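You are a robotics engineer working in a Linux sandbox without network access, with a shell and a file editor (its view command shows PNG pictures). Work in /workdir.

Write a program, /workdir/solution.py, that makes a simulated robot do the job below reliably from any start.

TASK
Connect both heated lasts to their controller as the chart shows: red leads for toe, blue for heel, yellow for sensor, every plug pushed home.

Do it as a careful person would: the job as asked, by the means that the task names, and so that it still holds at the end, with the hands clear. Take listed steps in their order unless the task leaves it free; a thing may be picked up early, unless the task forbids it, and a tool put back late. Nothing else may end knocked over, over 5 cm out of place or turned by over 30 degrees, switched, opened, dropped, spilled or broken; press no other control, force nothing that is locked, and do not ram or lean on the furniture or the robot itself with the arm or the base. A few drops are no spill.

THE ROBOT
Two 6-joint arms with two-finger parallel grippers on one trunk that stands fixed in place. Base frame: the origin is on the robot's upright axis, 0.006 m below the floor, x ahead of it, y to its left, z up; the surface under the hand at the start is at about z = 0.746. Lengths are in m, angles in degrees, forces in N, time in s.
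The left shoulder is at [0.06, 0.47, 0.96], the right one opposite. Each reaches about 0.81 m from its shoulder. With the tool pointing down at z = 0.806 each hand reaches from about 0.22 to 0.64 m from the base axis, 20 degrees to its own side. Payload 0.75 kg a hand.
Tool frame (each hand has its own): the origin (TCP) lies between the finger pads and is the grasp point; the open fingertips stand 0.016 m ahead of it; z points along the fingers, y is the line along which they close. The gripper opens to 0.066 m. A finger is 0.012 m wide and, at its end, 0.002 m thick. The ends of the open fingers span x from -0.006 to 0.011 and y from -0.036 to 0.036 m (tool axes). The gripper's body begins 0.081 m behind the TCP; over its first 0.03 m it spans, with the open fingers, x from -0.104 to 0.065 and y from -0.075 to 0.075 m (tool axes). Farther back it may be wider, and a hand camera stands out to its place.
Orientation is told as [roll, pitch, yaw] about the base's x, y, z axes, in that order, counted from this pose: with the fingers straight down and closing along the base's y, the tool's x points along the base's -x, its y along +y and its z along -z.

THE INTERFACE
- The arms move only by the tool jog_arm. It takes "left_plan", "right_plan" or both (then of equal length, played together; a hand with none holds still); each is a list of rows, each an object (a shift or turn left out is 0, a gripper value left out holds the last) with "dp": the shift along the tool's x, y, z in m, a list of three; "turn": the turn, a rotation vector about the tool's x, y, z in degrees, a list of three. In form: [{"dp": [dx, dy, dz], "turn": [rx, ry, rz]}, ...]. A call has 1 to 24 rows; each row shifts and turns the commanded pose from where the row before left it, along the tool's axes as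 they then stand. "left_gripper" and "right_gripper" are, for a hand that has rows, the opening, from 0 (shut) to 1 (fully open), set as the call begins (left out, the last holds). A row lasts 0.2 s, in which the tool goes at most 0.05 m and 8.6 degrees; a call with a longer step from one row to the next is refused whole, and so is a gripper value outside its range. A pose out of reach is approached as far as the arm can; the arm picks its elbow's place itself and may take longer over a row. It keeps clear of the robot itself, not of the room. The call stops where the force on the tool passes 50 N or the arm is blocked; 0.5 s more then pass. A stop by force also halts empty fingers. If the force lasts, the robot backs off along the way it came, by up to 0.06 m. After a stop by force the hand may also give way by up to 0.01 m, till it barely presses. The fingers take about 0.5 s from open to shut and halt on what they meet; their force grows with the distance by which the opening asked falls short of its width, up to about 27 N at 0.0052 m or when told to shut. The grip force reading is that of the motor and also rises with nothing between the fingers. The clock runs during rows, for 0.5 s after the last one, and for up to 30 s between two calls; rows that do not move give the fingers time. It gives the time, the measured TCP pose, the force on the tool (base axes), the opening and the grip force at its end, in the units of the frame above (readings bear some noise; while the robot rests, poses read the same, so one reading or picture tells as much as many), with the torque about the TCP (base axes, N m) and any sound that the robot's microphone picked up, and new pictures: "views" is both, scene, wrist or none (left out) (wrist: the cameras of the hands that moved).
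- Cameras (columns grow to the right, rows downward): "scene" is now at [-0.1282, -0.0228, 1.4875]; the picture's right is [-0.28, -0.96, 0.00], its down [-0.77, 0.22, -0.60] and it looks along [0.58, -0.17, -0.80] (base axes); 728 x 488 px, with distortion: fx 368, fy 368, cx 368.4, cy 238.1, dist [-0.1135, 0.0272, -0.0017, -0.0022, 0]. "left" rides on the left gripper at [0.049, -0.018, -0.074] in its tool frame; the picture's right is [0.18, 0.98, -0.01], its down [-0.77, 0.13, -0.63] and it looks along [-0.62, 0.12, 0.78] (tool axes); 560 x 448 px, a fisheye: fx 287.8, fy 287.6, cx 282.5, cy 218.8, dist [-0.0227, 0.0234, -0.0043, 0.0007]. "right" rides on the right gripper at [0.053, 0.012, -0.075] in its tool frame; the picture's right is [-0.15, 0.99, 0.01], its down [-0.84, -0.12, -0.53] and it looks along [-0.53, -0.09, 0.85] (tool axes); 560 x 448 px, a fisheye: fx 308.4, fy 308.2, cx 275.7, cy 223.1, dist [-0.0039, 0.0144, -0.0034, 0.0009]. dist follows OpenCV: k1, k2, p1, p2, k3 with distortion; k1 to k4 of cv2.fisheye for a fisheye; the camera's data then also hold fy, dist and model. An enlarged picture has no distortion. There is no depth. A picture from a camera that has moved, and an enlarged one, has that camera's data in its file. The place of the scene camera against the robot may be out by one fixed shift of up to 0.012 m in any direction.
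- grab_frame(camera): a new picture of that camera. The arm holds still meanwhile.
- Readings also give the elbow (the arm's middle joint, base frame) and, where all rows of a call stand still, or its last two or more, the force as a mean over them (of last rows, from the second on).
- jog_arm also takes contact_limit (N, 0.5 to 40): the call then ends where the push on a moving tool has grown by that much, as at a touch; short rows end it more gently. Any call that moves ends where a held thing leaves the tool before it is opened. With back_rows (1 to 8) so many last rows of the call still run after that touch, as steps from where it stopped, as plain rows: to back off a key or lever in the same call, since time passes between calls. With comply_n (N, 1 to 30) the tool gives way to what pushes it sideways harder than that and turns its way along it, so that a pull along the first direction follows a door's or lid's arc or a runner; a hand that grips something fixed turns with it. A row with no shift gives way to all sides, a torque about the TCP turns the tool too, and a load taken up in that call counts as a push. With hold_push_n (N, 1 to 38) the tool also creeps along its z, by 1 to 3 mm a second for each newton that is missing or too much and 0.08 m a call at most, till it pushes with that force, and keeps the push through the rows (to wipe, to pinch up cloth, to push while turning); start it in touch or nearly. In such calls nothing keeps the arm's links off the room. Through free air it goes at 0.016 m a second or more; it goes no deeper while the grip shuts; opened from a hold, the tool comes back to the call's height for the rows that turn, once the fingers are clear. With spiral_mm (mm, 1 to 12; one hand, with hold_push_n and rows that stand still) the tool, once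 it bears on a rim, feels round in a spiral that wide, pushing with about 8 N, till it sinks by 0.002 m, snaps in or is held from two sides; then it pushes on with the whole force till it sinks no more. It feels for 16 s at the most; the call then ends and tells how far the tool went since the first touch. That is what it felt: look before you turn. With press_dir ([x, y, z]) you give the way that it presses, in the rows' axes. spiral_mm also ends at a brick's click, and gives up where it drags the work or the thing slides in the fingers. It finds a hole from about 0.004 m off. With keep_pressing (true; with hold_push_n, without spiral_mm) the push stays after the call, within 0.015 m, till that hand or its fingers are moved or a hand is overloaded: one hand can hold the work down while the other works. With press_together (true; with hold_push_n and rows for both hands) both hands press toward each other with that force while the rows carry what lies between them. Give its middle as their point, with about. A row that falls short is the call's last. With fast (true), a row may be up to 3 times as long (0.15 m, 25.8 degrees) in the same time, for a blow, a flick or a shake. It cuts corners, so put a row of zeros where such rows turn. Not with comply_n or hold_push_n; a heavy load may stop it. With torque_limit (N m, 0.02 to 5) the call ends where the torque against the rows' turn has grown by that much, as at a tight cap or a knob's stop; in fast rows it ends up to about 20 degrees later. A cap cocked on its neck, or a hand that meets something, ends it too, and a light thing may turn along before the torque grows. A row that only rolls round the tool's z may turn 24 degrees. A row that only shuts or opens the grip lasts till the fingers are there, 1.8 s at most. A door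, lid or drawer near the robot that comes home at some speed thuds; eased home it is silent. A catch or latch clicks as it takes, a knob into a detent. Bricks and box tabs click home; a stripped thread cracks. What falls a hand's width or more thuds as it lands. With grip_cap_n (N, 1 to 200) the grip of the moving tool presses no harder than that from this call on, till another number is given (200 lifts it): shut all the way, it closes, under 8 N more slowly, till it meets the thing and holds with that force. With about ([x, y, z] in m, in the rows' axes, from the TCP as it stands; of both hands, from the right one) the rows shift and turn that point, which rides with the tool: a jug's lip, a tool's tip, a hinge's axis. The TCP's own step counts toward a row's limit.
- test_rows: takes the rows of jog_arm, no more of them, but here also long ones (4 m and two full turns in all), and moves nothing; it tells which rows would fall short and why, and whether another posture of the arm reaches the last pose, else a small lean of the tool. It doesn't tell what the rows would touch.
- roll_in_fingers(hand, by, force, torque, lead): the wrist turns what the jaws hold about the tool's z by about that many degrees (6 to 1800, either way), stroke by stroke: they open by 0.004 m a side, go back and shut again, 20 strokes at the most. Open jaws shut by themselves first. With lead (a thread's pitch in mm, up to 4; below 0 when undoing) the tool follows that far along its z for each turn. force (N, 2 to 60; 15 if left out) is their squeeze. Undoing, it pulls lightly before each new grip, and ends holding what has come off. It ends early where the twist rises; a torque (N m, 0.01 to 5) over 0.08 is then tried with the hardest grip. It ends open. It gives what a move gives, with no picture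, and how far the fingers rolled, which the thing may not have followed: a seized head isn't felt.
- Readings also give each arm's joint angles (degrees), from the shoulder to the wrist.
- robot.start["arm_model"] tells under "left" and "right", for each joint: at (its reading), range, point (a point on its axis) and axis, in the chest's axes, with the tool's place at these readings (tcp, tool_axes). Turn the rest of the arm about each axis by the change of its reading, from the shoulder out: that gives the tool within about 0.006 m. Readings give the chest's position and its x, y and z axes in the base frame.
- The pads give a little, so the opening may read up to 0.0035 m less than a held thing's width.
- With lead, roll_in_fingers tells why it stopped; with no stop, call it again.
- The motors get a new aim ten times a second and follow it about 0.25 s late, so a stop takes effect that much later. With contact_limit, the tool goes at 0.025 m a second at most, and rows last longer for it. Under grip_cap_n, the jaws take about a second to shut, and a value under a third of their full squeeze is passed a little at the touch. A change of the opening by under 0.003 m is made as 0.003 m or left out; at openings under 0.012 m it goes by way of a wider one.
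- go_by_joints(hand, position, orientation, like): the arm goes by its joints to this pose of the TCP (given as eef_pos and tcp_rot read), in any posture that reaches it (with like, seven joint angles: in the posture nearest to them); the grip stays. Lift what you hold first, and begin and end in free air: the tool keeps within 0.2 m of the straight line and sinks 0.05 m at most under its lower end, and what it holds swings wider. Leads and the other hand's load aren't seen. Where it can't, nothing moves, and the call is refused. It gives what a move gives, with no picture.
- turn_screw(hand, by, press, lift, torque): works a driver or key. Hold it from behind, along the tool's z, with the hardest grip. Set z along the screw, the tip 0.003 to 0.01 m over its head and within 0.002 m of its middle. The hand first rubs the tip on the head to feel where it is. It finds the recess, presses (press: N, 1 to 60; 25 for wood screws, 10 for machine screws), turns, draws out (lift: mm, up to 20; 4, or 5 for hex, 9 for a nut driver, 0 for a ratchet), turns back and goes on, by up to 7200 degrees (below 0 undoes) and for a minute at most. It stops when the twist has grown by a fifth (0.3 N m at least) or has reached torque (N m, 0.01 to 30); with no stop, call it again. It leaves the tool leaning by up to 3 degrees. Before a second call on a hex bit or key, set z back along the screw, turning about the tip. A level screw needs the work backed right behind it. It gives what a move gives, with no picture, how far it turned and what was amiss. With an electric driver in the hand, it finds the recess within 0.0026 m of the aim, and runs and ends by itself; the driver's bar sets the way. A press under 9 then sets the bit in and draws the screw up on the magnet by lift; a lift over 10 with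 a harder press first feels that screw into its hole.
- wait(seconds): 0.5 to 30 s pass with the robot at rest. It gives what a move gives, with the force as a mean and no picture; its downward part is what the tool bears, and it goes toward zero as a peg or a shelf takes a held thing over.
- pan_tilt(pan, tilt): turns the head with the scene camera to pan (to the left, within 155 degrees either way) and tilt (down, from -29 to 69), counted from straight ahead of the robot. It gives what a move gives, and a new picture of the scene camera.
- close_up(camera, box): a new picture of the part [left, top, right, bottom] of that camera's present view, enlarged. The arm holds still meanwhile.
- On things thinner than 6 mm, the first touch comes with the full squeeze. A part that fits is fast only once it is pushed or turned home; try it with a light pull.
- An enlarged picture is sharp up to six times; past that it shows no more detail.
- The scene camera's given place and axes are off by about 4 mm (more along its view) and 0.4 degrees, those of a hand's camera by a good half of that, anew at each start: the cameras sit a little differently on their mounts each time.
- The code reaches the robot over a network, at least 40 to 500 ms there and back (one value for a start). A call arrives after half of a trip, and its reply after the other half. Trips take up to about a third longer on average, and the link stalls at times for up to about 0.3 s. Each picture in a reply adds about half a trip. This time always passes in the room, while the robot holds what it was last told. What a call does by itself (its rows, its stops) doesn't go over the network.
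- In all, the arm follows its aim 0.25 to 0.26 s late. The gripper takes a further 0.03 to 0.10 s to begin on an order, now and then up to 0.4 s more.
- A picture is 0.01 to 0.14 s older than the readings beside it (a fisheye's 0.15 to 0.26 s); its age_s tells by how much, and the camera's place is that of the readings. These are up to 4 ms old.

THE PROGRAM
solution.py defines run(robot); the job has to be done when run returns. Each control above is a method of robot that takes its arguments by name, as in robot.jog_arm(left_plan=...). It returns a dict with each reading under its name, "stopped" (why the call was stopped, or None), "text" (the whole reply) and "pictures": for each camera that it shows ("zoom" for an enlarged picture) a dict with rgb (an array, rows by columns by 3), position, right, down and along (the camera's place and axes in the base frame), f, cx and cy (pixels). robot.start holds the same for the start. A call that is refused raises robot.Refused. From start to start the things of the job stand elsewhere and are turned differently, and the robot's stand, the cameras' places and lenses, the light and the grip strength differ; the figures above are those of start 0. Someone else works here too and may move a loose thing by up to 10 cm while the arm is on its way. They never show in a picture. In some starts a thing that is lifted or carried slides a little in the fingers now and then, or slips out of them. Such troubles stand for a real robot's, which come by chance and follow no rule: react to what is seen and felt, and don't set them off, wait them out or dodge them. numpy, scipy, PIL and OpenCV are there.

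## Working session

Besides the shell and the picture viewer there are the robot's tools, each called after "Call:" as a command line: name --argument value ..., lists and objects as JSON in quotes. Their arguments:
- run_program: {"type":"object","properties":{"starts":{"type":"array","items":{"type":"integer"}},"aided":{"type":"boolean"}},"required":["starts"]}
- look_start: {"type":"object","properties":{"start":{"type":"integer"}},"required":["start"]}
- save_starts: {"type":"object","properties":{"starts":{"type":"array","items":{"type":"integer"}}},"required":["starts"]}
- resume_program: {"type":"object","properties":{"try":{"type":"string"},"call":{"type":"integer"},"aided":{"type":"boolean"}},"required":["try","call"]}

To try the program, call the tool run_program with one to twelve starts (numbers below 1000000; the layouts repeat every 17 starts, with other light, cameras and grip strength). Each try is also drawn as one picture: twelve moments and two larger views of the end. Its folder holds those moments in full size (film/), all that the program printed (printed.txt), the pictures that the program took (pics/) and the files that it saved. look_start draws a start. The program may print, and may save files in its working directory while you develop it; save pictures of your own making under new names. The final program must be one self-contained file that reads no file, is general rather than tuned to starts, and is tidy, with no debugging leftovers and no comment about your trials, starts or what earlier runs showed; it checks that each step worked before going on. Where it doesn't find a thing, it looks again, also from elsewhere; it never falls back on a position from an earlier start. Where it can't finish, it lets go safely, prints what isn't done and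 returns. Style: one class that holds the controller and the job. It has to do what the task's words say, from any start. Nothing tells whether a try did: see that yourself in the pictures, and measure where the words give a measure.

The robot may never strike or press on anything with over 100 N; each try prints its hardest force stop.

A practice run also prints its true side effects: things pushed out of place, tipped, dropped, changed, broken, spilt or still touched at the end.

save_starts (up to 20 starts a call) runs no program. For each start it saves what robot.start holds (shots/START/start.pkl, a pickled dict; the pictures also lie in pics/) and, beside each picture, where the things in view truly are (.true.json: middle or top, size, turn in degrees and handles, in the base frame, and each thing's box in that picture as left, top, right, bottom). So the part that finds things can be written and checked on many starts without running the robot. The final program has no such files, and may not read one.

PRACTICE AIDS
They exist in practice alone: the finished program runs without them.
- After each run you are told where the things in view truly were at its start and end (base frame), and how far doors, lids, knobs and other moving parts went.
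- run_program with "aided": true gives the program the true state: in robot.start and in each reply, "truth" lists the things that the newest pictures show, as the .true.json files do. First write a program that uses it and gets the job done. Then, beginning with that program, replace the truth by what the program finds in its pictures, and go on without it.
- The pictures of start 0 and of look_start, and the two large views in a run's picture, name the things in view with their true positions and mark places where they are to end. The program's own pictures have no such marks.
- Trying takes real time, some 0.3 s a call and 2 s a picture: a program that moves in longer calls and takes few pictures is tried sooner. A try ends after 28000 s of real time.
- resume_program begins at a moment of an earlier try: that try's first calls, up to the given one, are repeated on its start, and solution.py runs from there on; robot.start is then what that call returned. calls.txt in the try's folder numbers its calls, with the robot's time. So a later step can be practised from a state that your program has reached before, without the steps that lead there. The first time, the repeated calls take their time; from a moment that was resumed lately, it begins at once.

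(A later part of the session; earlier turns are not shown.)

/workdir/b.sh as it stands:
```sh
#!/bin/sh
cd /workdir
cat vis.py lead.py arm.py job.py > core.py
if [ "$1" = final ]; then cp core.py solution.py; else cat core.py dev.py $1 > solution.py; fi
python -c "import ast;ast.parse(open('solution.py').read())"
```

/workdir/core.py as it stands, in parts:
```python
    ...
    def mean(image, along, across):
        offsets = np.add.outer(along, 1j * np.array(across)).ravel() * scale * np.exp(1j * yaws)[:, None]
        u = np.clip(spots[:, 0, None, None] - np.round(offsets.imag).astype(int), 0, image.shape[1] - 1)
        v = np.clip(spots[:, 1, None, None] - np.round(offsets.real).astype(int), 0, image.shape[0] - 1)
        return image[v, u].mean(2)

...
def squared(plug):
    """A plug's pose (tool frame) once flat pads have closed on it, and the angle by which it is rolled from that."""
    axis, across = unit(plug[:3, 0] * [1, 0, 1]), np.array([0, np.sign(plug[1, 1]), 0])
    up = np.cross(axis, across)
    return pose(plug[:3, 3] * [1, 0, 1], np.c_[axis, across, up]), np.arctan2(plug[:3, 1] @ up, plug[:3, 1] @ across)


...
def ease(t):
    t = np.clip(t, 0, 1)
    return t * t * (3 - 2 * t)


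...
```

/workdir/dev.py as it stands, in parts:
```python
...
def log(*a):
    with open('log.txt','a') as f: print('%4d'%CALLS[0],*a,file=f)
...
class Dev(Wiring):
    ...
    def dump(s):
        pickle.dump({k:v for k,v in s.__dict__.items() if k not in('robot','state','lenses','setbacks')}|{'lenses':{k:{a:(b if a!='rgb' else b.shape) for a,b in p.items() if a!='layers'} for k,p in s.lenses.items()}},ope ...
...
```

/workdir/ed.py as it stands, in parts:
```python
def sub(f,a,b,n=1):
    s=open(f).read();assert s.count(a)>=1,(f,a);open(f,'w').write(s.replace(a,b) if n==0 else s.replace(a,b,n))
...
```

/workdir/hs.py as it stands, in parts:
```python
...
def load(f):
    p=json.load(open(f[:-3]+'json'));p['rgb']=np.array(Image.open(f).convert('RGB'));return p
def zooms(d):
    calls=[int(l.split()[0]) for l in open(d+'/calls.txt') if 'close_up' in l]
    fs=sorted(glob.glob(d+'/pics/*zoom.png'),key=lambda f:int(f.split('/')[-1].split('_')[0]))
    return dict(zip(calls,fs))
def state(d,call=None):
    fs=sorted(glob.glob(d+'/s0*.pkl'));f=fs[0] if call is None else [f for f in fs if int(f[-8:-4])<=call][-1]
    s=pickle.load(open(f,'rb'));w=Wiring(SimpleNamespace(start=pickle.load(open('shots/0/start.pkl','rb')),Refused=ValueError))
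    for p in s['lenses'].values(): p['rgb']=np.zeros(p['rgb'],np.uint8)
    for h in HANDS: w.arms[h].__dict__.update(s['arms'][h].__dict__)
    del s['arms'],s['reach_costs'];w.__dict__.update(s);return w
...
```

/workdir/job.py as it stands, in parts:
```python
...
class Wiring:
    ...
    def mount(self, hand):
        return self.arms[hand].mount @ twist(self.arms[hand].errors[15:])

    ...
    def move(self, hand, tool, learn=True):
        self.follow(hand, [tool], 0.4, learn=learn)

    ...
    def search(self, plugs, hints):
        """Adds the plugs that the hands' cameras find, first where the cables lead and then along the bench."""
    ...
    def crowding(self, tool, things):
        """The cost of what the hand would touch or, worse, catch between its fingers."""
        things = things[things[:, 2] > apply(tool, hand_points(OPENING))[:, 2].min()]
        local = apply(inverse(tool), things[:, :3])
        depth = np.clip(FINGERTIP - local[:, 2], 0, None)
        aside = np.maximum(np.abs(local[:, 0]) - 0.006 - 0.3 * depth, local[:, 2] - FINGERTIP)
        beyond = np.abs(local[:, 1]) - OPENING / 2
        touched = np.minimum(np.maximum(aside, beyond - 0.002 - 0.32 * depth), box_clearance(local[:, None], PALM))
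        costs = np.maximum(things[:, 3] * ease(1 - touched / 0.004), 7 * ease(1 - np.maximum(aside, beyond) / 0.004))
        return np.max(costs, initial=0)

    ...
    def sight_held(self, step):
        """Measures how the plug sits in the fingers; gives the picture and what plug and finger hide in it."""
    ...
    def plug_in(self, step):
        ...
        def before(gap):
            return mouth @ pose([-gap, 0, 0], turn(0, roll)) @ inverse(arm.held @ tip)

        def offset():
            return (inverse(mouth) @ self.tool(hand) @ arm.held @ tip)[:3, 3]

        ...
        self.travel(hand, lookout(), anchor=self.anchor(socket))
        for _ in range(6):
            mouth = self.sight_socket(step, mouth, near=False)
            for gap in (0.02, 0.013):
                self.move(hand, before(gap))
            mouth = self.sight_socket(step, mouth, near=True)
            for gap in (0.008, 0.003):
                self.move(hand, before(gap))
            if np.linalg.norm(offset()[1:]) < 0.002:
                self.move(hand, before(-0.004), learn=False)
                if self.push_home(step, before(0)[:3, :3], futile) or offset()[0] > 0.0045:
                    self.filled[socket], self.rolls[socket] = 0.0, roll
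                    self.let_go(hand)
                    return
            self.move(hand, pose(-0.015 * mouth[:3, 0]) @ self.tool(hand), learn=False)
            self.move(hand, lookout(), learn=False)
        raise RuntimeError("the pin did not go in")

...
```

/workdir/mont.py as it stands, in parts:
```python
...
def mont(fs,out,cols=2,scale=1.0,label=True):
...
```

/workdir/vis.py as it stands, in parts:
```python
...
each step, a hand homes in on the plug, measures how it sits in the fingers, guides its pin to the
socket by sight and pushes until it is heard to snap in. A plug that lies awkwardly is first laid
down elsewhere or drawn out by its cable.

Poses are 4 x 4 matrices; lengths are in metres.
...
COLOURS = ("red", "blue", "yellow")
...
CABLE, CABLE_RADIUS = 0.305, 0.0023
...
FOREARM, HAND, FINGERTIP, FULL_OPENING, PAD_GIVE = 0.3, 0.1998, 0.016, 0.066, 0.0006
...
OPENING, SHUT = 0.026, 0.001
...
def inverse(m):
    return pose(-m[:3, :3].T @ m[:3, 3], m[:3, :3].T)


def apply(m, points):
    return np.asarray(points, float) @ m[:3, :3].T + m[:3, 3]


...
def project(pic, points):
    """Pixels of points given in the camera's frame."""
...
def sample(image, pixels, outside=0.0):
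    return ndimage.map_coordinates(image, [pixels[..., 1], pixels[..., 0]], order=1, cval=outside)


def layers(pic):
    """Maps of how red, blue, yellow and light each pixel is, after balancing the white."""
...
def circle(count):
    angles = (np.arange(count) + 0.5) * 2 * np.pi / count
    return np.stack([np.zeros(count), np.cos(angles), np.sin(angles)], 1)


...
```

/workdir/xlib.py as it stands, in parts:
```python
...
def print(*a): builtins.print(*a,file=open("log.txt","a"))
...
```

```bash
cd /workdir && ./b.sh && cat hs.py | head -40 && cat > an24.py <<'EOF'
from hs import *
R=pickle.load(open('v/surveys.pkl','rb'))
rows=[]
for d,V,tried,bench,panel,scale in R:
    for i,st in enumerate(tried):
        if i+1>=len(V) or st.kind not in('direct','shift'): continue
        tool=st.handle@st.grasp
        tips=apply(tool,[[x,y*(OPENING/2+.001),FINGERTIP] for x in(-.005,0,.005) for y in(-1,1)])
        h=tips[:,2].min()-bench
        for col,course,socks,plugs in V[i][1]:
            own=any(np.linalg.norm((p-st.handle)[:3,3])<.005 for p in plugs)
            if own: continue
            dd=cdist(course[:,:2],tips[:,:2]);k=dd.min(1).argmin();dm=dd.min()
            if dm<.012:
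                nxt=[c for cc,c,_,_ in V[i+1][1] if cc==col]
                mv=min(cdist(course[:,:2],c[:,:2]).min(1).max() for c in nxt) if nxt else 1
                rows.append((dm*1e3,h*1e3,(course[k,2]-bench)*1e3,mv*1e3,d[5:],V[i][0].split()[0],st.kind,col,socks,round(st.cost,1)))
rows.sort()
for r in rows: print('d%4.1f h%4.1f cz%4.1f mv%4.0f'%r[:4],*r[4:])
EOF
python an24.py
```

```text
from core import *
import pickle,json,glob,sys,re
from PIL import Image
def load(f):
    p=json.load(open(f[:-3]+'json'));p['rgb']=np.array(Image.open(f).convert('RGB'));return p
def zooms(d):
    calls=[int(l.split()[0]) for l in open(d+'/calls.txt') if 'close_up' in l]
    fs=sorted(glob.glob(d+'/pics/*zoom.png'),key=lambda f:int(f.split('/')[-1].split('_')[0]))
    return dict(zip(calls,fs))
def state(d,call=None):
    fs=sorted(glob.glob(d+'/s0*.pkl'));f=fs[0] if call is None else [f for f in fs if int(f[-8:-4])<=call][-1]
    s=pickle.load(open(f,'rb'));w=Wiring(SimpleNamespace(start=pickle.load(open('shots/0/start.pkl','rb')),Refused=ValueError))
    for p in s['lenses'].values(): p['rgb']=np.zeros(p['rgb'],np.uint8)
    for h in HANDS: w.arms[h].__dict__.update(s['arms'][h].__dict__)
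    del s['arms'],s['reach_costs'];w.__dict__.update(s);return w
def helds(d):
    Z=zooms(d);w=state(d)
    for l in open(d+'/log.txt'):
        t=l.split()
        if 'STEP' in l: h,c,so=t[2],t[3],int(t[4]);g=[float(x) for x in re.search(r'grasp \[(.*?)\]',l).group(1).split()];sh='SHIFT' in l;n=0
        if len(t)>1 and t[1]=='held' and not sh:
            G=grip_pose(np.radians(-g[0]),0,0.0015+0.0002*abs(g[1]),OPENING,w.scale)
            yield SimpleNamespace(w=w,h=h,c=c,so=so,held=inverse(G),f=Z[int(t[0])],call=int(t[0]),n=n,op=float(t[-2]));n+=1
d 0.3 h 6.2 cz 4.5 mv   4 027_start224 90 direct red [None, None] 2.1
d 0.3 h 6.0 cz 4.5 mv  10 034_start243 408 direct red [0, 3] 3.1
d 0.5 h 5.8 cz 4.5 mv 143 041_start282 281 direct red [None, None] 2.1
d 0.7 h 1.5 cz 4.5 mv   1 027_start224 324 shift yellow [None, None] 3.8
d 0.9 h 5.5 cz 4.5 mv   7 023_start129 204 shift blue [None, None] 2.5
d 1.0 h 2.0 cz27.4 mv  38 023_start125 210 direct yellow [2, 5] 3.9
d 1.1 h 6.1 cz 5.9 mv   3 034_start242 239 direct red [9, 6] 2.1
d 1.2 h 6.1 cz 4.5 mv   2 034_start242 156 direct blue [None, None] 4.7
d 1.2 h 6.1 cz 4.5 mv   1 027_start224 298 direct yellow [None, None] 1.4
d 1.4 h 6.1 cz 4.5 mv   3 023_start120 268 direct blue [None, None] 1.9
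d 1.4 h 6.1 cz 4.5 mv 112 034_start253 140 direct blue [None, None] 1.9
d 1.6 h 1.3 cz37.2 mv   5 027_start224 357 direct red [9, 6] 3.1
d 1.6 h 2.1 cz 4.5 mv   2 023_start124 315 direct red [None, 3] 2.0
d 1.7 h 6.1 cz 4.5 mv  13 023_start124 255 direct yellow [None, None] 2.5
d 1.8 h 1.5 cz 4.5 mv   2 027_start228 42 shift yellow [None, None] 2.8
d 1.8 h 5.5 cz 4.5 mv   4 034_start259 231 shift blue [None, None] 4.3
d 1.9 h 6.1 cz 4.5 mv   3 023_start126 236 direct blue [None, None] 1.5
d 2.0 h 6.2 cz 4.5 mv   4 041_start283 141 direct yellow [None, None] 1.7
d 2.0 h 6.1 cz 5.3 mv   3 041_start282 556 direct blue [1, 4] 1.5
d 2.1 h 6.1 cz 4.5 mv   2 027_start228 231 direct blue [None, None] 1.5
d 2.2 h 2.0 cz22.5 mv   2 027_start210 136 shift yellow [2, 5] 5.9
d 2.6 h 2.0 cz22.5 mv   1 034_start244 220 shift yellow [2, 5] 5.3
d 2.9 h 5.8 cz 4.5 mv 170 027_start214 306 direct red [None, None] 2.4
d 3.2 h 2.1 cz 4.5 mv   0 027_start224 398 direct yellow [None, None] 0.3
d 3.4 h 2.1 cz 9.5 mv   2 027_start209 303 direct yellow [8, 11] 1.7
d 3.4 h 5.8 cz 4.5 mv   2 034_start248 258 direct red [None, None] 2.3
d 3.5 h 6.1 cz 4.5 mv 194 041_start286 331 direct red [None, None] 1.4
d 3.5 h 1.6 cz38.3 mv   6 023_start123 399 shift red [9, 6] 3.3
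d 3.7 h 1.6 cz 4.5 mv   4 023_start124 139 shift yellow [None, None] 4.9
d 3.7 h 1.8 cz16.2 mv   3 027_start208 119 direct red [9, 6] 2.6
d 4.2 h 1.6 cz 4.5 mv   3 027_start226 130 shift yellow [None, None] 4.6
d 4.4 h 1.6 cz 4.5 mv   1 023_start124 146 shift yellow [None, None] 4.9
d 4.6 h 2.1 cz 4.5 mv   1 034_start244 62 direct blue [None, None] 0.3
d 4.7 h 1.6 cz 4.5 mv   1 023_start124 179 shift yellow [None, None] 5.0
d 4.7 h 6.1 cz 4.5 mv   5 023_start124 67 direct red [None, None] 2.0
d 5.0 h 1.5 cz 4.5 mv   3 023_start126 42 shift yellow [None, None] 2.7
d 5.8 h 6.1 cz 4.5 mv  10 041_start288 136 direct blue [None, None] 2.1
d 5.9 h 1.2 cz12.0 mv   3 023_start118 324 shift blue [10, 7] 2.4
d 5.9 h 2.1 cz 4.5 mv   2 023_start125 41 direct blue [None, None] 0.3
d 6.2 h 1.5 cz 4.5 mv  16 027_start209 230 shift yellow [None, 5] 5.6
d 6.5 h 1.5 cz 4.5 mv  13 041_start273 270 shift red [None, None] 3.3
d 6.5 h 1.3 cz 8.4 mv   3 027_start226 384 shift red [0, 3] 3.5
d 7.0 h 1.9 cz 4.5 mv   2 034_start243 226 shift red [None, None] 7.2
d 7.0 h 1.2 cz41.4 mv   2 023_start124 212 direct red [9, 6] 2.7
d 7.0 h 1.8 cz41.8 mv   5 027_start226 290 shift red [9, 6] 3.8
d 7.2 h 1.8 cz 4.5 mv   9 041_start273 82 direct red [None, None] 0.9
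d 7.4 h 1.8 cz41.4 mv   5 023_start124 221 shift red [9, 6] 5.2
d 7.4 h 1.3 cz 4.5 mv   3 041_start282 112 direct blue [None, None] 1.6
d 7.4 h 2.1 cz 4.5 mv   1 034_start260 416 direct yellow [8, 11] 1.0
d 7.5 h 0.9 cz37.2 mv   2 027_start214 379 direct blue [1, 4] 4.5
d 7.8 h 2.1 cz 4.5 mv   1 041_start280 149 direct yellow [None, None] 0.4
d 7.8 h 2.1 cz 4.5 mv   3 034_start243 66 direct red [None, None] 1.8
d 7.9 h 2.1 cz31.9 mv  14 023_start124 446 direct red [0, 3] 2.0
d 8.7 h 1.2 cz 4.5 mv   4 023_start118 141 direct blue [None, None] 1.8
d 9.0 h 2.2 cz 4.5 mv   6 027_start209 66 direct red [None, None] 1.6
d 9.0 h 1.2 cz41.4 mv   3 027_start209 203 direct red [9, 6] 2.9
d 9.2 h 1.8 cz13.3 mv   2 041_start277 566 direct red [9, 6] 0.6
d 9.3 h 1.8 cz 4.9 mv  11 027_start219 219 direct yellow [2, 5] 0.9
d 9.6 h 1.9 cz 4.5 mv   3 023_start120 66 direct red [None, None] 0.7
d 9.7 h 2.1 cz 4.5 mv   2 027_start224 398 direct blue [10, None] 0.3
d10.4 h 2.1 cz 4.5 mv   5 027_start210 41 direct blue [None, None] 0.3
d10.5 h 1.9 cz42.2 mv  45 041_start277 438 direct blue [10, 7] 8.0
d10.6 h 2.0 cz 4.5 mv   1 041_start285 123 direct red [None, None] 0.6
d11.0 h 1.6 cz40.1 mv   2 034_start259 514 shift yellow [2, 5] 6.0
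d11.0 h 2.1 cz 4.5 mv   5 027_start207 124 direct yellow [None, None] 1.0
d11.4 h 2.1 cz 4.5 mv   1 041_start277 314 direct red [None, None] 0.8
d11.4 h 6.1 cz 4.5 mv   2 027_start224 298 direct blue [10, None] 1.4
d11.7 h 1.5 cz38.3 mv   1 041_start286 434 shift yellow [2, 5] 3.8
d11.7 h 1.5 cz 4.5 mv   0 027_start224 324 shift blue [10, None] 3.8
d11.9 h 1.8 cz 5.9 mv   8 023_start117 278 direct yellow [2, 5] 1.4
```

```bash
cd /workdir && for a in "041_start282 281" "034_start253 140" "027_start214 306" "041_start286 331"; do set -- $a; echo == $1; awk -v c=$2 '$1>=c && $1<c+16' runs/$1/log.txt | cut -c1-170; ls runs/$1 | awk -v c=$2 '/^d[0-9]/{n=substr($0,2,4)+0; if(n>=c&&n<c+16) printf "%s ",$0}'; echo; done; cat mont.py
```

```text
== 041_start282
 281 SURVEY False home [1, 2, 5, 6, 7, 9, 10]  ['r##', 'roo', 'b##', 'b#o', 'y##', 'yoo'] t=635
 281 STEP left blue 4 cost 2.1 at [-155.3   89.7  -34.1] [  0.    0.  -51.1] grasp [-20.   0.  -0.] z15 
 282    mv [0.7 0.7 1.1] [2. 0. 4.]
 283   plug [0.79] [-0.7  0.1 -1. ] [-1.5  1.3 -2.2]
 284    mv [-0.8 -0.6 -1. ] [-0. -1.  3.]
 285   plug [0.79] [ 0.4  0.5 -0.6] [ 5.  -0.8  0.5]
 286    mv [-0.2 -2.3  2.8] [-5.  7.  7.]
 287    mv [ 0.6 -1.7  1.9] [0. 0. 4.]
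 288   grip 0.0151 22.9
 289    mv [ 0.8 -0.6  0.8] [ 7. -7. -6.]
 290   held [0.91] [0.2 0.2 1.1] [-0.   0.2 -0.2] c1 0.0149 23.1
 291    mv [-4.5 -0.7 -2.9] [-6.  7.  1.]
 292   held [0.91] [-0.3 -0.1  0.4] [-0.   0.3  0.2] c1 0.0148 23.3
 292   ring 0.55 [-0.4 -0.  -0.7] plug [-58.1  -7.   -1.8] [ 0.5  0.8 -0.6]
 293    mv [-0.9 -2.4  0.7] [-3.  1. -5.]
 294    mv [-2.9 -3.5  1.1] [-10.  10.   2.]
 295   held [0.91] [ 0.2 -0.1 -0.3] [-0.   0.4 -0.1] c0 0.0146 23.0
 295   ring 0.77 [-0.  -0.2  0.1] plug [-39.6  -3.1   0.6] [-0.4  0.6 -0.2]
 296    mv [1.6 0.2 1.1] [-11.   8.   1.]
d0281_top.jpg d0283_plug.jpg d0285_plug.jpg d0290_held.jpg d0292_ring.jpg d0295_ring.jpg 
== 034_start253
 140 SURVEY False home [5, 7, 10]  ['roo', 'ro?', 'b##', 'boo', 'yoo', 'yo#'] t=308
 140 STEP left yellow 2 cost 1.9 at [-89.6 301.4 -34.3] [ 0.   0.  69.9] grasp [-40.   0.  -0.] z14 
 141    mv [-3.6 -0.  -1.9] [-7. 11.  4.]
 142   plug [0.88] [-1.6 -2.8 -0.7] [-0.8  0.8  2. ]
 143    mv [-0.6  2.  -0.2] [-9. 11.  4.]
 144   plug [0.84] [-0.3 -0.2 -0.3] [ 0.8 -0.3  0.2]
 145    mv [-0.4  0.2  0.2] [-8. 11.  3.]
 146   grip 0.0144 33.2
 147    mv [ 1.3  0.3 -1. ] [-1.  2. -4.]
 148   held [0.79] [ 0.1 -0.2  0.6] [-0.  -0.5  0.7] c-1 0.0144 32.9
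 149    mv [ 0.8  0.1 -1.2] [-1. -1.  2.]
 150   held [0.7, 0.7, 0.69, 0.25, 0.38, 0.12] [-0.6 -0.1  0.4] [-0.  -0.4 -0. ] c-1 0.0141 33.0
 150   ring 0.62 [ 0.2 -0.1  0.6] plug [-58.1  -8.5  -1.4] [-0.  -0.2  0.6]
 151    mv [-1.2 -1.  -0.1] [  6. -11.  -4.]
 152    mv [-0.3 -2.2 -0.3] [-6.  8.  2.]
 153   held [0.75, 0.76, 0.74, 0.3, 0.32, 0.22] [ 0.2  0.1 -0.2] [0.  0.4 0.2] c-1 0.0141 33.1
 153   ring 0.33 [-0.  -0.1 -0.2] plug [-41.6  -1.9  -0.2] [-0.4  0.5  0.3]
 154    mv [-0.5  0.6 -0.9] [ 1. -4.  2.]
 155    mv [-0.8  0.3  0.1] [-5.  5.  1.]
d0140_top.jpg d0142_plug.jpg d0144_plug.jpg d0148_held.jpg d0150_ring.jpg d0153_ring.jpg 
== 027_start214
 306 SURVEY False home [1, 2, 5, 6, 7, 9, 10]  ['r##', 'roo', 'b##', 'b#o', 'y##', 'yoo'] t=689
 306 STEP left blue 4 cost 2.4 at [-176.8  127.8  -34. ] [  0.    0.  -56.4] grasp [-20.   0.  -0.] z15 
 307    mv [2.6 0.8 0.2] [ 2. -0.  4.]
 308   plug [0.86] [ 0.1  1.6 -0.3] [-3.1  1.6 -0. ]
 309    mv [ 0.5 -0.1  0.1] [ 2. -2.  4.]
 310   plug [0.84] [ 0.1  0.1 -0.3] [ 0.9 -0.6 -0.1]
 311    mv [ 0.7 -0.5  0.3] [-3.  4.  4.]
 312   grip 0.0155
 313    mv [ 1.5 -0.4  1.1] [ 5. -7. -6.]
 314   held [0.79] [0.3 1.8 1.2] [ 0.  -0.3 -0. ] c-1 0.0155 23.3
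 315    mv [-1.9  1.8 -3.6] [-8. 10.  2.]
 316   held [0.82] [-0.5  0.2  0.6] [0.  0.1 0.2] c0 0.0163 23.6
 316   ring 0.67 [-0.2  0.4  0.5] plug [-55.6  -5.5  -3.5] [0.7 0.2 0.1]
 317    mv [ 3.9 -1.8  1.8] [ 6. -8. -6.]
 318    mv [ 1.  -1.8  1.6] [-7.  6.  2.]
 319   held [0.75, 0.14, 0.2, 0.41, 0.22, 0.3] [-0.1 -0.2  0.3] [ 0.  -0.5 -0.5] c0 0.0163 23.2
 319   ring 0.61 [-0.   0.1 -0.1] plug [-35.8  -2.2   2. ] [-0.3 -1.1 -0.2]
 320    mv [1.6 0.9 0.8] [-10.   9.   3.]
 321    mv [0.2 0.2 0.5] [-10.   9.   2.]
d0306_top.jpg d0308_plug.jpg d0310_plug.jpg d0314_held.jpg d0316_ring.jpg d0319_ring.jpg 
== 041_start286
 331 SURVEY False home [0, 1, 2, 3, 4, 5, 7, 10, 11]  ['r##', 'roo', 'b##', 'b##', 'y##', 'yo#'] t=680
 331 STEP right yellow 8 cost 1.4 at [-220.2  -79.1  -32.6] [  0.    0.  103.6] grasp [-35.   0.  -0.] z15 
 333    mv [-1.6 -0.9 -1.5] [1. 0. 4.]
 334   plug [0.87] [-0.  -0.7 -2.8] [ 1.   1.  -0.2]
 335    mv [-0.6 -1.8 -1.1] [-4. -3.  3.]
 336   plug [0.87] [-0.4 -0.1 -0.3] [-1.2 -0.5  0.1]
 337    mv [-0.5 -0.7 -1.6] [-4. -4.  4.]
 338   grip 0.0134 32.5
 339    mv [-0.3 -1.1 -0.9] [ 7.  6. -7.]
 340   held [0.84] [0.  0.4 0.5] [-0.   0.1 -0.5] c0 0.0134 32.5
 342    mv [-1.5  0.1  1.2] [-6. -7.  3.]
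 343   held [0.69, 0.67, 0.66, 0.44, 0.52, 0.51] [-0.4  0.3  0.8] [-0.  -2.1  1.1] c-1 0.0133 32.9
 343   ring 0.72 [-0.2  0.5  0.2] plug [-58.4   4.3   1.7] [-0.3 -2.   1.4]
 344    mv [-1.   1.9  0.3] [-8. -7.  2.]
 345    mv [-0.  -0.2  0.2] [-8. -7.  3.]
 346   held [0.75, 0.76, 0.56, 0.41, 0.59, 0.22] [ 0.2 -0.2 -0.7] [ 0.   2.1 -0.5] c0 0.0134 32.8
 346   ring 0.45 [-0.  -0.1 -0.3] plug [-39.4  -0.2  -0. ] [ 0.2  1.7 -0.3]
d0331_top.jpg d0334_plug.jpg d0336_plug.jpg d0340_held.jpg d0343_ring.jpg d0346_ring.jpg 
import sys
from PIL import Image, ImageDraw
def mont(fs,out,cols=2,scale=1.0,label=True):
    ims=[Image.open(f).convert('RGB') if isinstance(f,str) else Image.fromarray(f) for f in fs]
    ims=[i.resize((int(i.width*scale),int(i.height*scale)),Image.LANCZOS) for i in ims]
    w=max(i.width for i in ims);h=max(i.height for i in ims)
    W=Image.new('RGB',(w*cols,h*((len(ims)+cols-1)//cols)))
    for k,i in enumerate(ims):
        if label and isinstance(fs[k],str): ImageDraw.Draw(i).text((3,3),fs[k].split('/')[-1],fill=(0,255,0))
        W.paste(i,((k%cols)*w,(k//cols)*h))
    W.save(out)
if __name__=='__main__':
    mont(sys.argv[4:],sys.argv[1],int(sys.argv[2]),float(sys.argv[3]))
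```

```bash
cd /workdir/runs && python ../mont.py ../v/m.png 3 0.6 041_start282/d0285_plug.jpg 041_start282/d0290_held.jpg 041_start282/d0292_ring.jpg 034_start253/d0144_plug.jpg 034_start253/d0148_held.jpg 034_start253/d0150_ring.jpg 027_start214/d0310_plug.jpg 027_start214/d0314_held.jpg 027_start214/d0316_ring.jpg 041_start286/d0336_plug.jpg 041_start286/d0340_held.jpg 041_start286/d0343_ring.jpg
```

```text
(no output)
```

View /workdir/v/m.png

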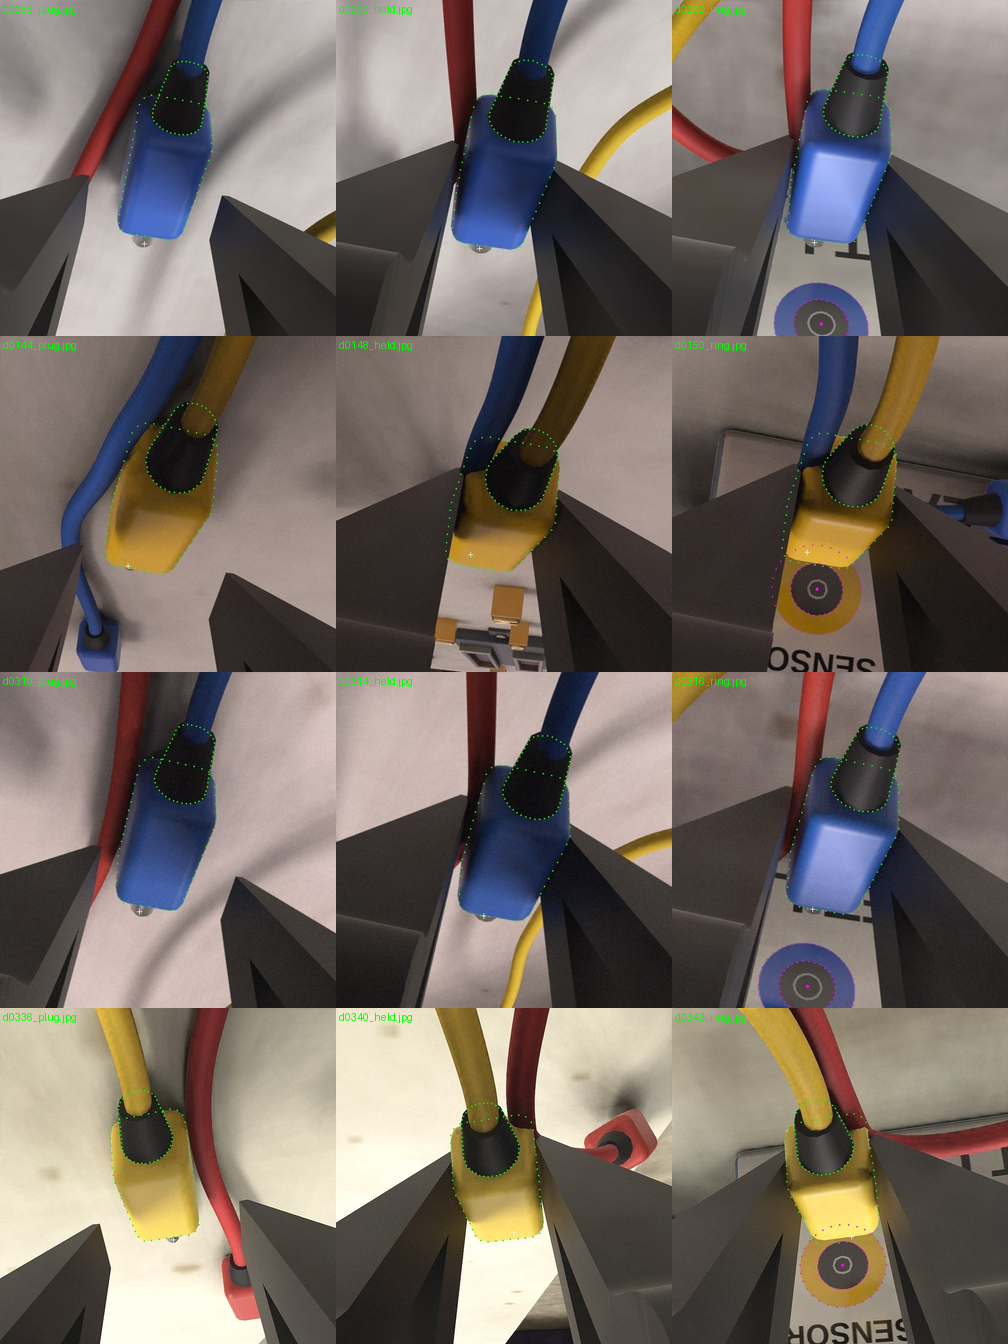

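```bash
cd /workdir && sed -n 70,215p vis.py
```

```text
                  [[0.13, -0.23, -1], [0.4, 1, 0.4]]])
PLUGGED = np.array([[-0.042, -0.006, -0.006], [0, 0.006, 0.006]])
BENCH_FRONT, BENCH_SIDE = -0.28, 0.47
DECK_SHADOW = 0.24


# ---------------------------------------------------------------- geometry

def unit(v):
    v = np.asarray(v, float)
    return v / np.maximum(np.linalg.norm(v, axis=-1, keepdims=True), 1e-12)


def turn(axis, angle):
    """Rotation matrix about a coordinate axis (0, 1, 2); the angle is in radians."""
    c, s = np.cos(angle), np.sin(angle)
    i, j = (axis + 1) % 3, (axis + 2) % 3
    m = np.eye(3)
    m[i, i], m[i, j], m[j, i], m[j, j] = c, -s, s, c
    return m


def pose(position=(0, 0, 0), axes=None):
    m = np.eye(4)
    m[:3, 3] = position
    if axes is not None:
        m[:3, :3] = axes
    return m


def inverse(m):
    return pose(-m[:3, :3].T @ m[:3, 3], m[:3, :3].T)


def apply(m, points):
    return np.asarray(points, float) @ m[:3, :3].T + m[:3, 3]


def twist(x):
    """The pose of a shift and a rotation vector."""
    return pose(x[:3], cv2.Rodrigues(np.asarray(x[3:6], float))[0])


def untwist(m):
    return np.r_[m[:3, 3], Rotation.from_matrix(m[:3, :3]).as_rotvec()]


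def levelled(m):
    """A pose with its heading kept and its tilt taken out."""
    return pose(m[:3, 3], turn(2, np.arctan2(m[1, 0], m[0, 0])))


def robust_fit(residuals, x, sigma, cut, rounds=4):
    """Gauss-Newton with Tukey weights and a zero-mean prior of width sigma on x."""
    sigma = np.asarray(sigma, float)
    for _ in range(rounds):
        r = residuals(x)
        jac = np.stack([(residuals(x + d) - r) * 1e3 for d in np.diag(sigma * 1e-3)], 1)
        w = np.clip(1 - (r / cut) ** 2, 0, 1) ** 2 / (cut / 3) ** 2
        normal = jac.T @ (jac * w[:, None]) + np.eye(len(x))
        x = x - sigma * np.linalg.solve(normal, jac.T @ (w * r) + x / sigma)
    return x


# ---------------------------------------------------------------- pictures

def camera_pose(pic):
    axes = np.stack([pic["right"], pic["down"], pic["along"]], 1)
    return pose(pic["position"], Rotation.from_matrix(axes).as_matrix())


def lens(pic):
    matrix = np.array([[pic["f"], 0, pic["cx"]], [0, pic.get("fy", pic["f"]), pic["cy"]], [0, 0, 1.0]])
    return matrix, np.asarray(pic.get("dist", np.zeros(5)), float)


def project(pic, points):
    """Pixels of points given in the camera's frame."""
    points = np.asarray(points, float)
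    matrix, dist = lens(pic)
    flat = (points[..., :2] / np.maximum(points[..., 2:], 1e-3)).reshape(-1, 2)
    if pic.get("model") == "fisheye":
        pixels = cv2.fisheye.distortPoints(flat[None], matrix, dist)
    elif dist.any():
        flat = np.c_[np.clip(flat, -1.6, 1.6), np.ones(len(flat))]
        pixels = cv2.projectPoints(flat, np.zeros(3), np.zeros(3), matrix, dist)[0]
    else:
        pixels = flat * np.diag(matrix)[:2] + matrix[:2, 2]
    return pixels.reshape(points.shape[:-1] + (2,))


def rays(pic, pixels):
    """Lines of sight, in the camera's frame, through pixels."""
    undistort = cv2.fisheye.undistortPoints if pic.get("model") == "fisheye" else cv2.undistortPoints
    flat = undistort(np.array(pixels, float).reshape(-1, 1, 2), *lens(pic)).reshape(-1, 2)
    return unit(np.c_[flat, np.ones(len(flat))])


def on_plane(camera, sights, axis, level=0.0):
    """Where lines of sight meet the plane on which one coordinate equals level."""
    ways = sights @ camera[:3, :3].T
    return camera[:3, 3] + ways * ((level - camera[axis, 3]) / ways[..., axis])[..., None]


def sample(image, pixels, outside=0.0):
    return ndimage.map_coordinates(image, [pixels[..., 1], pixels[..., 0]], order=1, cval=outside)


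def layers(pic):
    """Maps of how red, blue, yellow and light each pixel is, after balancing the white."""
    if "layers" not in pic:
        rgb = cv2.GaussianBlur(pic["rgb"].astype(np.float32), (0, 0), 0.8) + 1
        some = rgb[::5, ::5].reshape(-1, 3)
        level = some.min(1)
        white = np.median(some[level >= 0.7 * np.percentile(level, 95)], 0)
        r, g, b = cv2.split(rgb / white)
        top = np.maximum(np.maximum(r, g), b)
        norm = top + 0.08
        pic["layers"] = {"red": (r - 2 * g + np.minimum(b, g)) / norm,
                         "blue": (b - r) / norm,
                         "yellow": (np.minimum(r, g) - b) / norm,
                         "light": top}
    return pic["layers"]


def mask(pic, shapes, margin):
    """A picture that is 1 within a margin of some convex shapes, each given by its pixels."""
    image = np.zeros(pic["rgb"].shape[:2], np.float32)
    for pixels in shapes:
        cv2.fillConvexPoly(image, cv2.convexHull(np.clip(pixels, -5000, 5000).astype(np.int32)), 1)
    return cv2.dilate(image, np.ones((2 * margin + 1,) * 2))


def falling_edges(profiles, least):
    """Per row, where the profile falls most steeply (-1 to 1, the middle preferred) and by how much."""
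    count = profiles.shape[1]
    place = np.linspace(-1, 1, count)
    slope = -np.nan_to_num(ndimage.gaussian_filter1d(profiles, 1.0, order=1, axis=1, mode="nearest"))
    best = np.clip(np.argmax(slope * (1 - 0.5 * place ** 2), 1), 3, count - 4)
    rows = np.arange(len(profiles))
    before, peak, after = (slope[rows, best + k] for k in (-1, 0, 1))
    shift = np.clip(0.5 * (after - before) / np.maximum(2 * peak - before - after, 1e-6), -1, 1)
    fall = np.nan_to_num(profiles[rows, best - 3] - profiles[rows, best + 3])
    return (best + shift) * 2 / (count - 1) - 1, (fall > least) & (peak >= np.maximum(before, after))
```

```bash
cd /workdir && cat > an25.py <<'EOF'
# first held picture of every take_plug: fitted plug pose in camera
from hs import *
from multiprocessing import Pool
def one(d):
    Z=zooms(d);w=state(d,99999);n=-1;out=[];first=False
    for l in open(d+'/log.txt'):
        t=l.split()
        if ' STEP ' in l: n+=1;first=True
        if len(t)>1 and t[1]=='held' and first and n<len(w.tried):
            first=False;st=w.tried[n]
            if st.kind not in('direct','shift'): continue
            h=st.hand;a=w.arms[h];a.held=squared(inverse(st.grasp))[0]
            m=re.search(r'\] c(-?\d+) ([\d.]+)',l);a.cant=np.radians(float(m.group(1)))
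            w.state=dict(w.state);w.state[h+'_opening']=float(m.group(2));f=Z[int(t[0])];pic=load(f);w.look_at=lambda *a:pic
            try: w.sight_held(st)
            except RuntimeError: pass
            out.append((d,int(t[0]),f,COLOURS[st.socket%3],inverse(w.mount(h))@a.held,w.scale,st.kind,w.mount(h),float(m.group(2))))
    return out
if __name__=='__main__':
    with Pool(2) as p: R=sum(p.map(one,sorted(glob.glob('runs/023_*')+glob.glob('runs/027_*')+glob.glob('runs/034_*')+glob.glob('runs/041_*'))),[])
    pickle.dump(R,open('v/firstheld.pkl','wb'));print(len(R))
EOF
time OMP_NUM_THREADS=1 python an25.py
```

```text
680
real	0m16.178s
user	0m21.209s
sys	0m2.879s
```

```bash
cd /workdir && cat > an26.py <<'EOF'
from hs import *
from mont import mont
def stray_cable(pic, colour, plug):
    width = int(1.6 * CABLE_RADIUS * pic["f"] / plug[2, 3])
    tint = np.maximum.reduce([layers(pic)[other] for other in COLOURS if other != colour])
    stray = (tint > np.maximum(layers(pic)[colour], 0.25)).astype(np.uint8)
    stray = cv2.morphologyEx(stray, cv2.MORPH_OPEN, cv2.getStructuringElement(cv2.MORPH_ELLIPSE, (width, width)))
    lines = [[[x, y, z] for x in (-0.009, -0.012, -0.015)] for y in (-0.0085, 0.0085) for z in (-0.006, 0)]
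    return sample(stray.astype(float), project(pic, apply(plug, lines))).mean(1).max(),lines
R=pickle.load(open('v/firstheld.pkl','rb'));S=[]
for r in R:
    pic=load(r[2]);s,l=stray_cable(pic,r[3],r[4])
    if s>0:
        im=pic['rgb'].copy()
        for x in project(pic,apply(r[4],l)).reshape(-1,2): cv2.circle(im,tuple(int(v) for v in x),3,(0,255,0),-1)
        cv2.putText(im,'%s %d %.2f'%(r[0][-3:],r[1],s),(5,30),0,1,(0,255,0),2);S.append((s,im));print(r[0],r[1],r[3],r[6],round(s,2),r[8])
S.sort(key=lambda x:-x[0]);mont([x[1] for x in S[:20]],'v/m.png',5,.4)
EOF
python an26.py
```

```text
runs/023_start115 49 blue direct 1.0 0.0137
runs/023_start118 78 red direct 1.0 0.0132
runs/023_start118 179 red direct 0.33 0.013
runs/023_start118 332 yellow shift 0.67 0.0162
runs/023_start122 378 blue direct 0.33 0.0132
runs/023_start124 194 red direct 0.67 0.013
runs/023_start125 49 yellow direct 0.67 0.0132
runs/023_start126 244 red direct 1.0 0.0129
runs/027_start209 48 yellow direct 1.0 0.0129
runs/027_start209 185 red direct 1.0 0.0129
runs/027_start210 164 red direct 0.67 0.0132
runs/027_start211 234 red direct 1.0 0.0125
runs/027_start214 314 blue direct 0.67 0.0155
runs/027_start224 365 yellow direct 1.0 0.013
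runs/027_start226 107 blue direct 0.67 0.0133
runs/027_start226 272 red direct 1.0 0.0129
runs/027_start228 239 red direct 0.48 0.0127
runs/034_start242 248 blue direct 1.0 0.0141
runs/034_start243 234 yellow shift 0.33 0.013
runs/034_start243 416 yellow direct 0.33 0.0133
runs/034_start245 227 red direct 1.0 0.0127
runs/034_start253 177 blue direct 0.67 0.0141
runs/034_start259 306 blue direct 1.0 0.0138
runs/034_start259 448 yellow shift 0.67 0.0138
runs/041_start273 295 yellow direct 0.33 0.0127
runs/041_start277 514 blue shift 0.67 0.0139
runs/041_start277 531 blue shift 0.67 0.0139
runs/041_start280 251 yellow direct 1.0 0.0139
runs/041_start281 168 yellow direct 1.0 0.0128
runs/041_start281 196 blue direct 0.67 0.0128
runs/041_start282 290 blue direct 1.0 0.0149
runs/041_start282 564 red direct 1.0 0.0139
runs/041_start285 49 blue direct 1.0 0.0138
```

View /workdir/v/m.png

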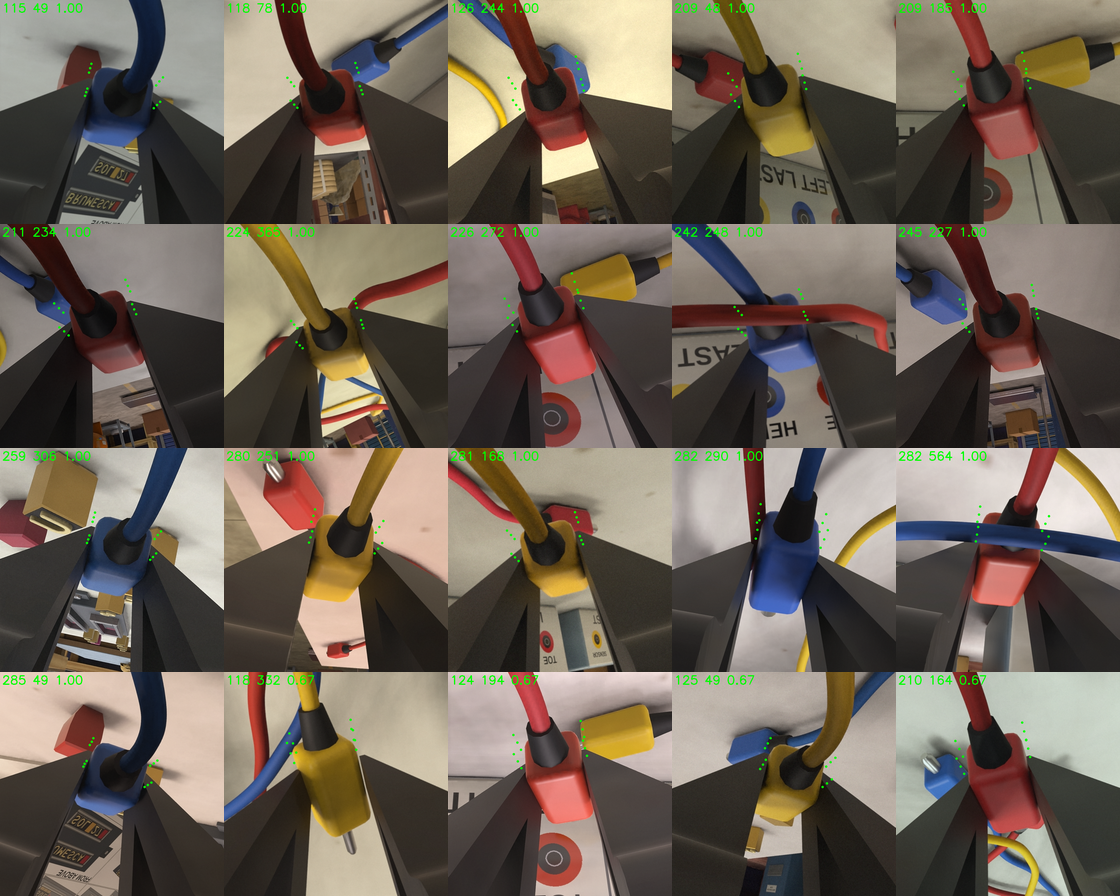

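```bash
cd /workdir && cat > an27.py <<'EOF'
import glob,re,numpy as np
for d in sorted(sum([glob.glob('runs/%s_*'%p) for p in ('022','023','027','034','041')],[])):
    steps=[]
    for l in open(d+'/log.txt'):
        if ' STEP ' in l: steps.append([l])
        elif steps: steps[-1].append(l)
    for S in steps:
        rings=[i for i,l in enumerate(S) if ' ring ' in l]
        if len(rings)>2:
            out=[]
            for i in rings[1::2]:
                m=[l for l in S[i+1:i+3] if ' mv ' in l]
                if m: out.append('%.1f'%np.linalg.norm([float(x) for x in re.search(r'\[(.*?)\]',m[-1]).group(1).split()][1:]))
            print(d[5:],' '.join(S[0].split()[:7]),out,[l.split()[2] for l in S if 'PUSH' in l],[l[13:50].strip() for l in S if 'SETBACK' in l],'pop' if any('pop' in l for l in S) else '')
EOF
python an27.py; grep -h SETBACK runs/02[237]_*/log.txt runs/034_*/log.txt runs/041_*/log.txt | cut -c8-70 | sed 's/[0-9.]\+/N/g' | sort | uniq -c; grep -h ' STEP ' runs/02[37]_*/log.txt runs/034_*/log.txt runs/041_*/log.txt | grep -o 'SHIFT-[a-z]*' | sort | uniq -c
```

```text
022_start102 40 STEP right blue 7 cost 0.1 ['2.1', '0.3'] ['True'] [] 
022_start103 312 STEP right yellow 8 cost 0.2 ['2.0', '0.9'] ['True'] [] 
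022_start104 317 STEP right yellow 8 cost 0.5 ['2.0', '0.3'] ['True'] [] 
022_start105 38 STEP left red 0 cost 1.1 ['0.4', '0.2'] ['False', 'True'] [] 
022_start106 171 STEP right blue 7 cost 2.1 ['0.3', '0.8'] ['False', 'True'] [] 
022_start107 177 STEP right blue 7 cost 0.2 ['1.9', '0.6'] ['True'] [] 
022_start107 363 STEP right yellow 5 cost 0.2 ['2.1', '0.1'] ['True'] [] 
022_start108 540 STEP right blue 10 cost 0.3 ['4.0', '2.5', '0.4'] ['True'] [] 
022_start109 541 STEP left red 3 cost 1.8 ['0.9', '0.4'] ['False', 'True'] [] 
022_start110 124 STEP left yellow 5 cost 0.5 ['1.8', '0.3'] ['False', 'True'] [] 
022_start111 364 STEP left yellow 5 cost 0.8 ['0.6', '0.4', '0.6'] ['False', 'False', 'True'] [] 
022_start112 127 STEP right blue 7 cost 0.2 ['0.7', '1.3'] ['False', 'True'] [] 
022_start113 68 STEP left blue 4 cost 0.8 ['3.3', '0.5'] ['True'] [] 
023_start115 323 STEP right yellow 8 cost 0.5 ['0.2', '0.4', '0.3'] ['False', 'False', 'True'] [] 
023_start117 68 STEP left yellow 2 cost 0.7 ['1.0', '1.9', '1.0', '1.6'] ['False', 'False', 'False', 'True'] [] 
023_start118 226 STEP right blue 7 cost 0.7 ['0.4', '0.6'] ['False', 'True'] [] 
023_start120 195 STEP left yellow 5 cost 2.3 ['0.2', '0.4'] ['False', 'True'] [] 
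023_start123 271 STEP right red 3 cost 3.8 ['0.9', '1.1'] ['False', 'True'] [] 
023_start124 67 STEP right yellow 11 cost 2.0 ['0.5', '0.4'] ['False', 'True'] [] 
023_start124 380 STEP right yellow 5 cost 0.2 ['0.9', '0.7'] ['False', 'True'] [] 
023_start126 319 STEP right yellow 8 cost 0.5 ['0.7', '0.8'] ['False', 'True'] [] 
023_start126 468 STEP left red 3 cost 2.2 ['1.3', '0.6', '0.3'] ['False', 'False', 'True'] [] 
023_start129 336 STEP right yellow 8 cost 0.1 ['1.6', '0.8'] ['False', 'True'] [] 
027_start208 294 STEP right yellow 2 cost 4.3 ['0.8', '0.5'] ['False'] ['K stopped in row 1 (right hand): the'] 
027_start211 157 STEP left yellow 5 cost 1.5 ['0.5', '0.7'] ['False', 'True'] [] 
027_start211 308 STEP right yellow 8 cost 0.5 ['2.0', '0.3'] ['True'] [] 
027_start216 298 STEP left red 3 cost 0.2 ['2.0', '0.5'] ['True'] [] 
027_start224 420 STEP right yellow 8 cost 0.4 ['0.4', '0.7'] ['False', 'True'] [] 
027_start228 134 STEP left yellow 2 cost 0.6 ['0.7', '1.0'] ['False', 'True'] [] 
034_start242 156 STEP right yellow 2 cost 4.7 ['1.1', '1.2', '0.9'] ['False', 'False', 'True'] [] 
034_start242 374 STEP right yellow 8 cost 0.1 ['0.9', '0.4'] ['False', 'True'] [] 
034_start244 360 STEP left blue 4 cost 0.5 ['1.3', '0.7'] ['False', 'True'] [] 
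034_start248 164 STEP left yellow 5 cost 0.7 ['1.0', '1.0'] ['False', 'True'] [] 
034_start253 341 STEP right yellow 11 cost 1.0 ['2.0', '1.2'] ['True'] [] 
034_start258 256 STEP right yellow 5 cost 0.4 ['1.0', '0.6'] ['False', 'True'] [] 
034_start259 376 STEP right red 3 cost 3.8 ['2.0', '0.8'] ['True'] [] 
041_start273 371 STEP right blue 4 cost 0.6 ['2.6', '0.9'] ['True'] [] 
041_start275 250 STEP right red 6 cost 0.3 ['0.4', '0.7'] ['False', 'True'] [] 
041_start277 438 STEP right red 6 cost 8.0 ['21.8', '21.2', '22.3', '22.0', '21.5', '17.9'] [] ['K the pin did not go in'] pop
041_start280 58 STEP right blue 7 cost 0.3 ['2.4', '1.0'] ['True'] [] 
041_start280 177 STEP left yellow 2 cost 0.2 ['1.8', '0.4', '0.6'] ['False', 'False', 'True'] [] 
041_start281 325 STEP left yellow 5 cost 0.8 ['1.5', '0.3', '0.1'] ['False', 'False', 'True'] [] 
041_start282 163 STEP right blue 7 cost 0.2 ['1.9', '0.4'] ['True'] [] 
041_start282 308 STEP left red 0 cost 1.9 ['2.1', '3.8', '5.2', '0.7', '5.5', '4.9'] ['False'] ['K the pin did not go in'] 
041_start283 194 STEP left yellow 5 cost 0.9 ['0.4', '1.6', '0.9'] ['False', 'False', 'True'] [] 
041_start283 245 STEP right yellow 8 cost 0.1 ['1.2', '0.9'] ['False', 'True'] [] 
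041_start285 263 STEP left red 3 cost 0.2 ['2.1', '1.4'] ['True'] [] 
041_start286 91 STEP right blue 7 cost 0.5 ['1.6', '0.4'] ['False', 'True'] [] 
041_start286 204 STEP left yellow 5 cost 0.6 ['0.3', '1.1'] ['False', 'True'] [] 
041_start288 235 STEP left yellow 2 cost 0.3 ['1.5', '0.3'] ['False', 'True'] [] 
      1 SETBACK stopped in row N (right hand): the arm was blocked; the
      1 SETBACK stopped in row N (right hand): the force on the tool p
      7 SETBACK the cable is not where it was
     21 SETBACK the fingers did not close on the cable
     10 SETBACK the fingers did not close on the plug's sides
      2 SETBACK the pin did not go in
      4 SETBACK the plug is not where it was
     15 SETBACK the plug lies out of reach
      1 SETBACK the plug sits badly in the fingers
     57 SHIFT-drag
     10 SHIFT-press
    116 SHIFT-shift
```

```bash
cd /workdir && cat ed.py && python - <<'EOF'
from ed import *
sub('job.py','''        costs = np.maximum(things[:, 3] * ease(1 - touched / 0.004), 7 * ease(1 - np.maximum(aside, beyond) / 0.004))
''','''        costs = np.maximum(things[:, 3] * ease(1 - touched / 0.004), 9 * ease(1 - np.maximum(aside, beyond) / 0.004))
''')
sub('job.py','''            if np.linalg.norm(offset()[1:]) < 0.002:
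                self.move(hand, before(-0.004), learn=False)
''','''            aside = np.linalg.norm(offset()[1:])
            if aside > 0.01:
                raise RuntimeError("the hand is held back")
            if aside < 0.002:
                self.move(hand, before(-0.004), learn=False)
''')
sub('vis.py','''socket by sight and pushes until it is heard to snap in. A plug that lies awkwardly is first laid
down elsewhere or drawn out by its cable.
''','''socket by sight and pushes until it is heard to snap in. A plug that lies awkwardly is first laid
down elsewhere, drawn out by its cable, or lifted clear by the lead's other plug.
''')
EOF
./b.sh && awk 'length>120' core.py; cat sm.sh
```

```text
def sub(f,a,b,n=1):
    s=open(f).read();assert s.count(a)>=1,(f,a);open(f,'w').write(s.replace(a,b) if n==0 else s.replace(a,b,n))
def between(f,a,b,new):
    s=open(f).read();i=s.index(a);j=s.index(b,i) if b else len(s);open(f,'w').write(s[:i]+new+s[j:])
#!/bin/sh
# sm.sh PREFIX : one-screen summary of trouble in each run
for d in /workdir/runs/$1*; do r=$(basename $d); echo "== $r"; grep -E "SHIFT|SETBACK|!!|END|PUSH False|SURVEY True|Error|noplug|noheld" $d/log.txt | grep -v "None \['heard: snap'\]" | sed 's/  */ /g; s/\[ /[/g; s/ \]/]/g; s/\. / /g; s/\.\]/]/g; s/(the readings are.*//; s/\[-*0 -*0 /[/g' | cut -c1-${2:-150}; done
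```

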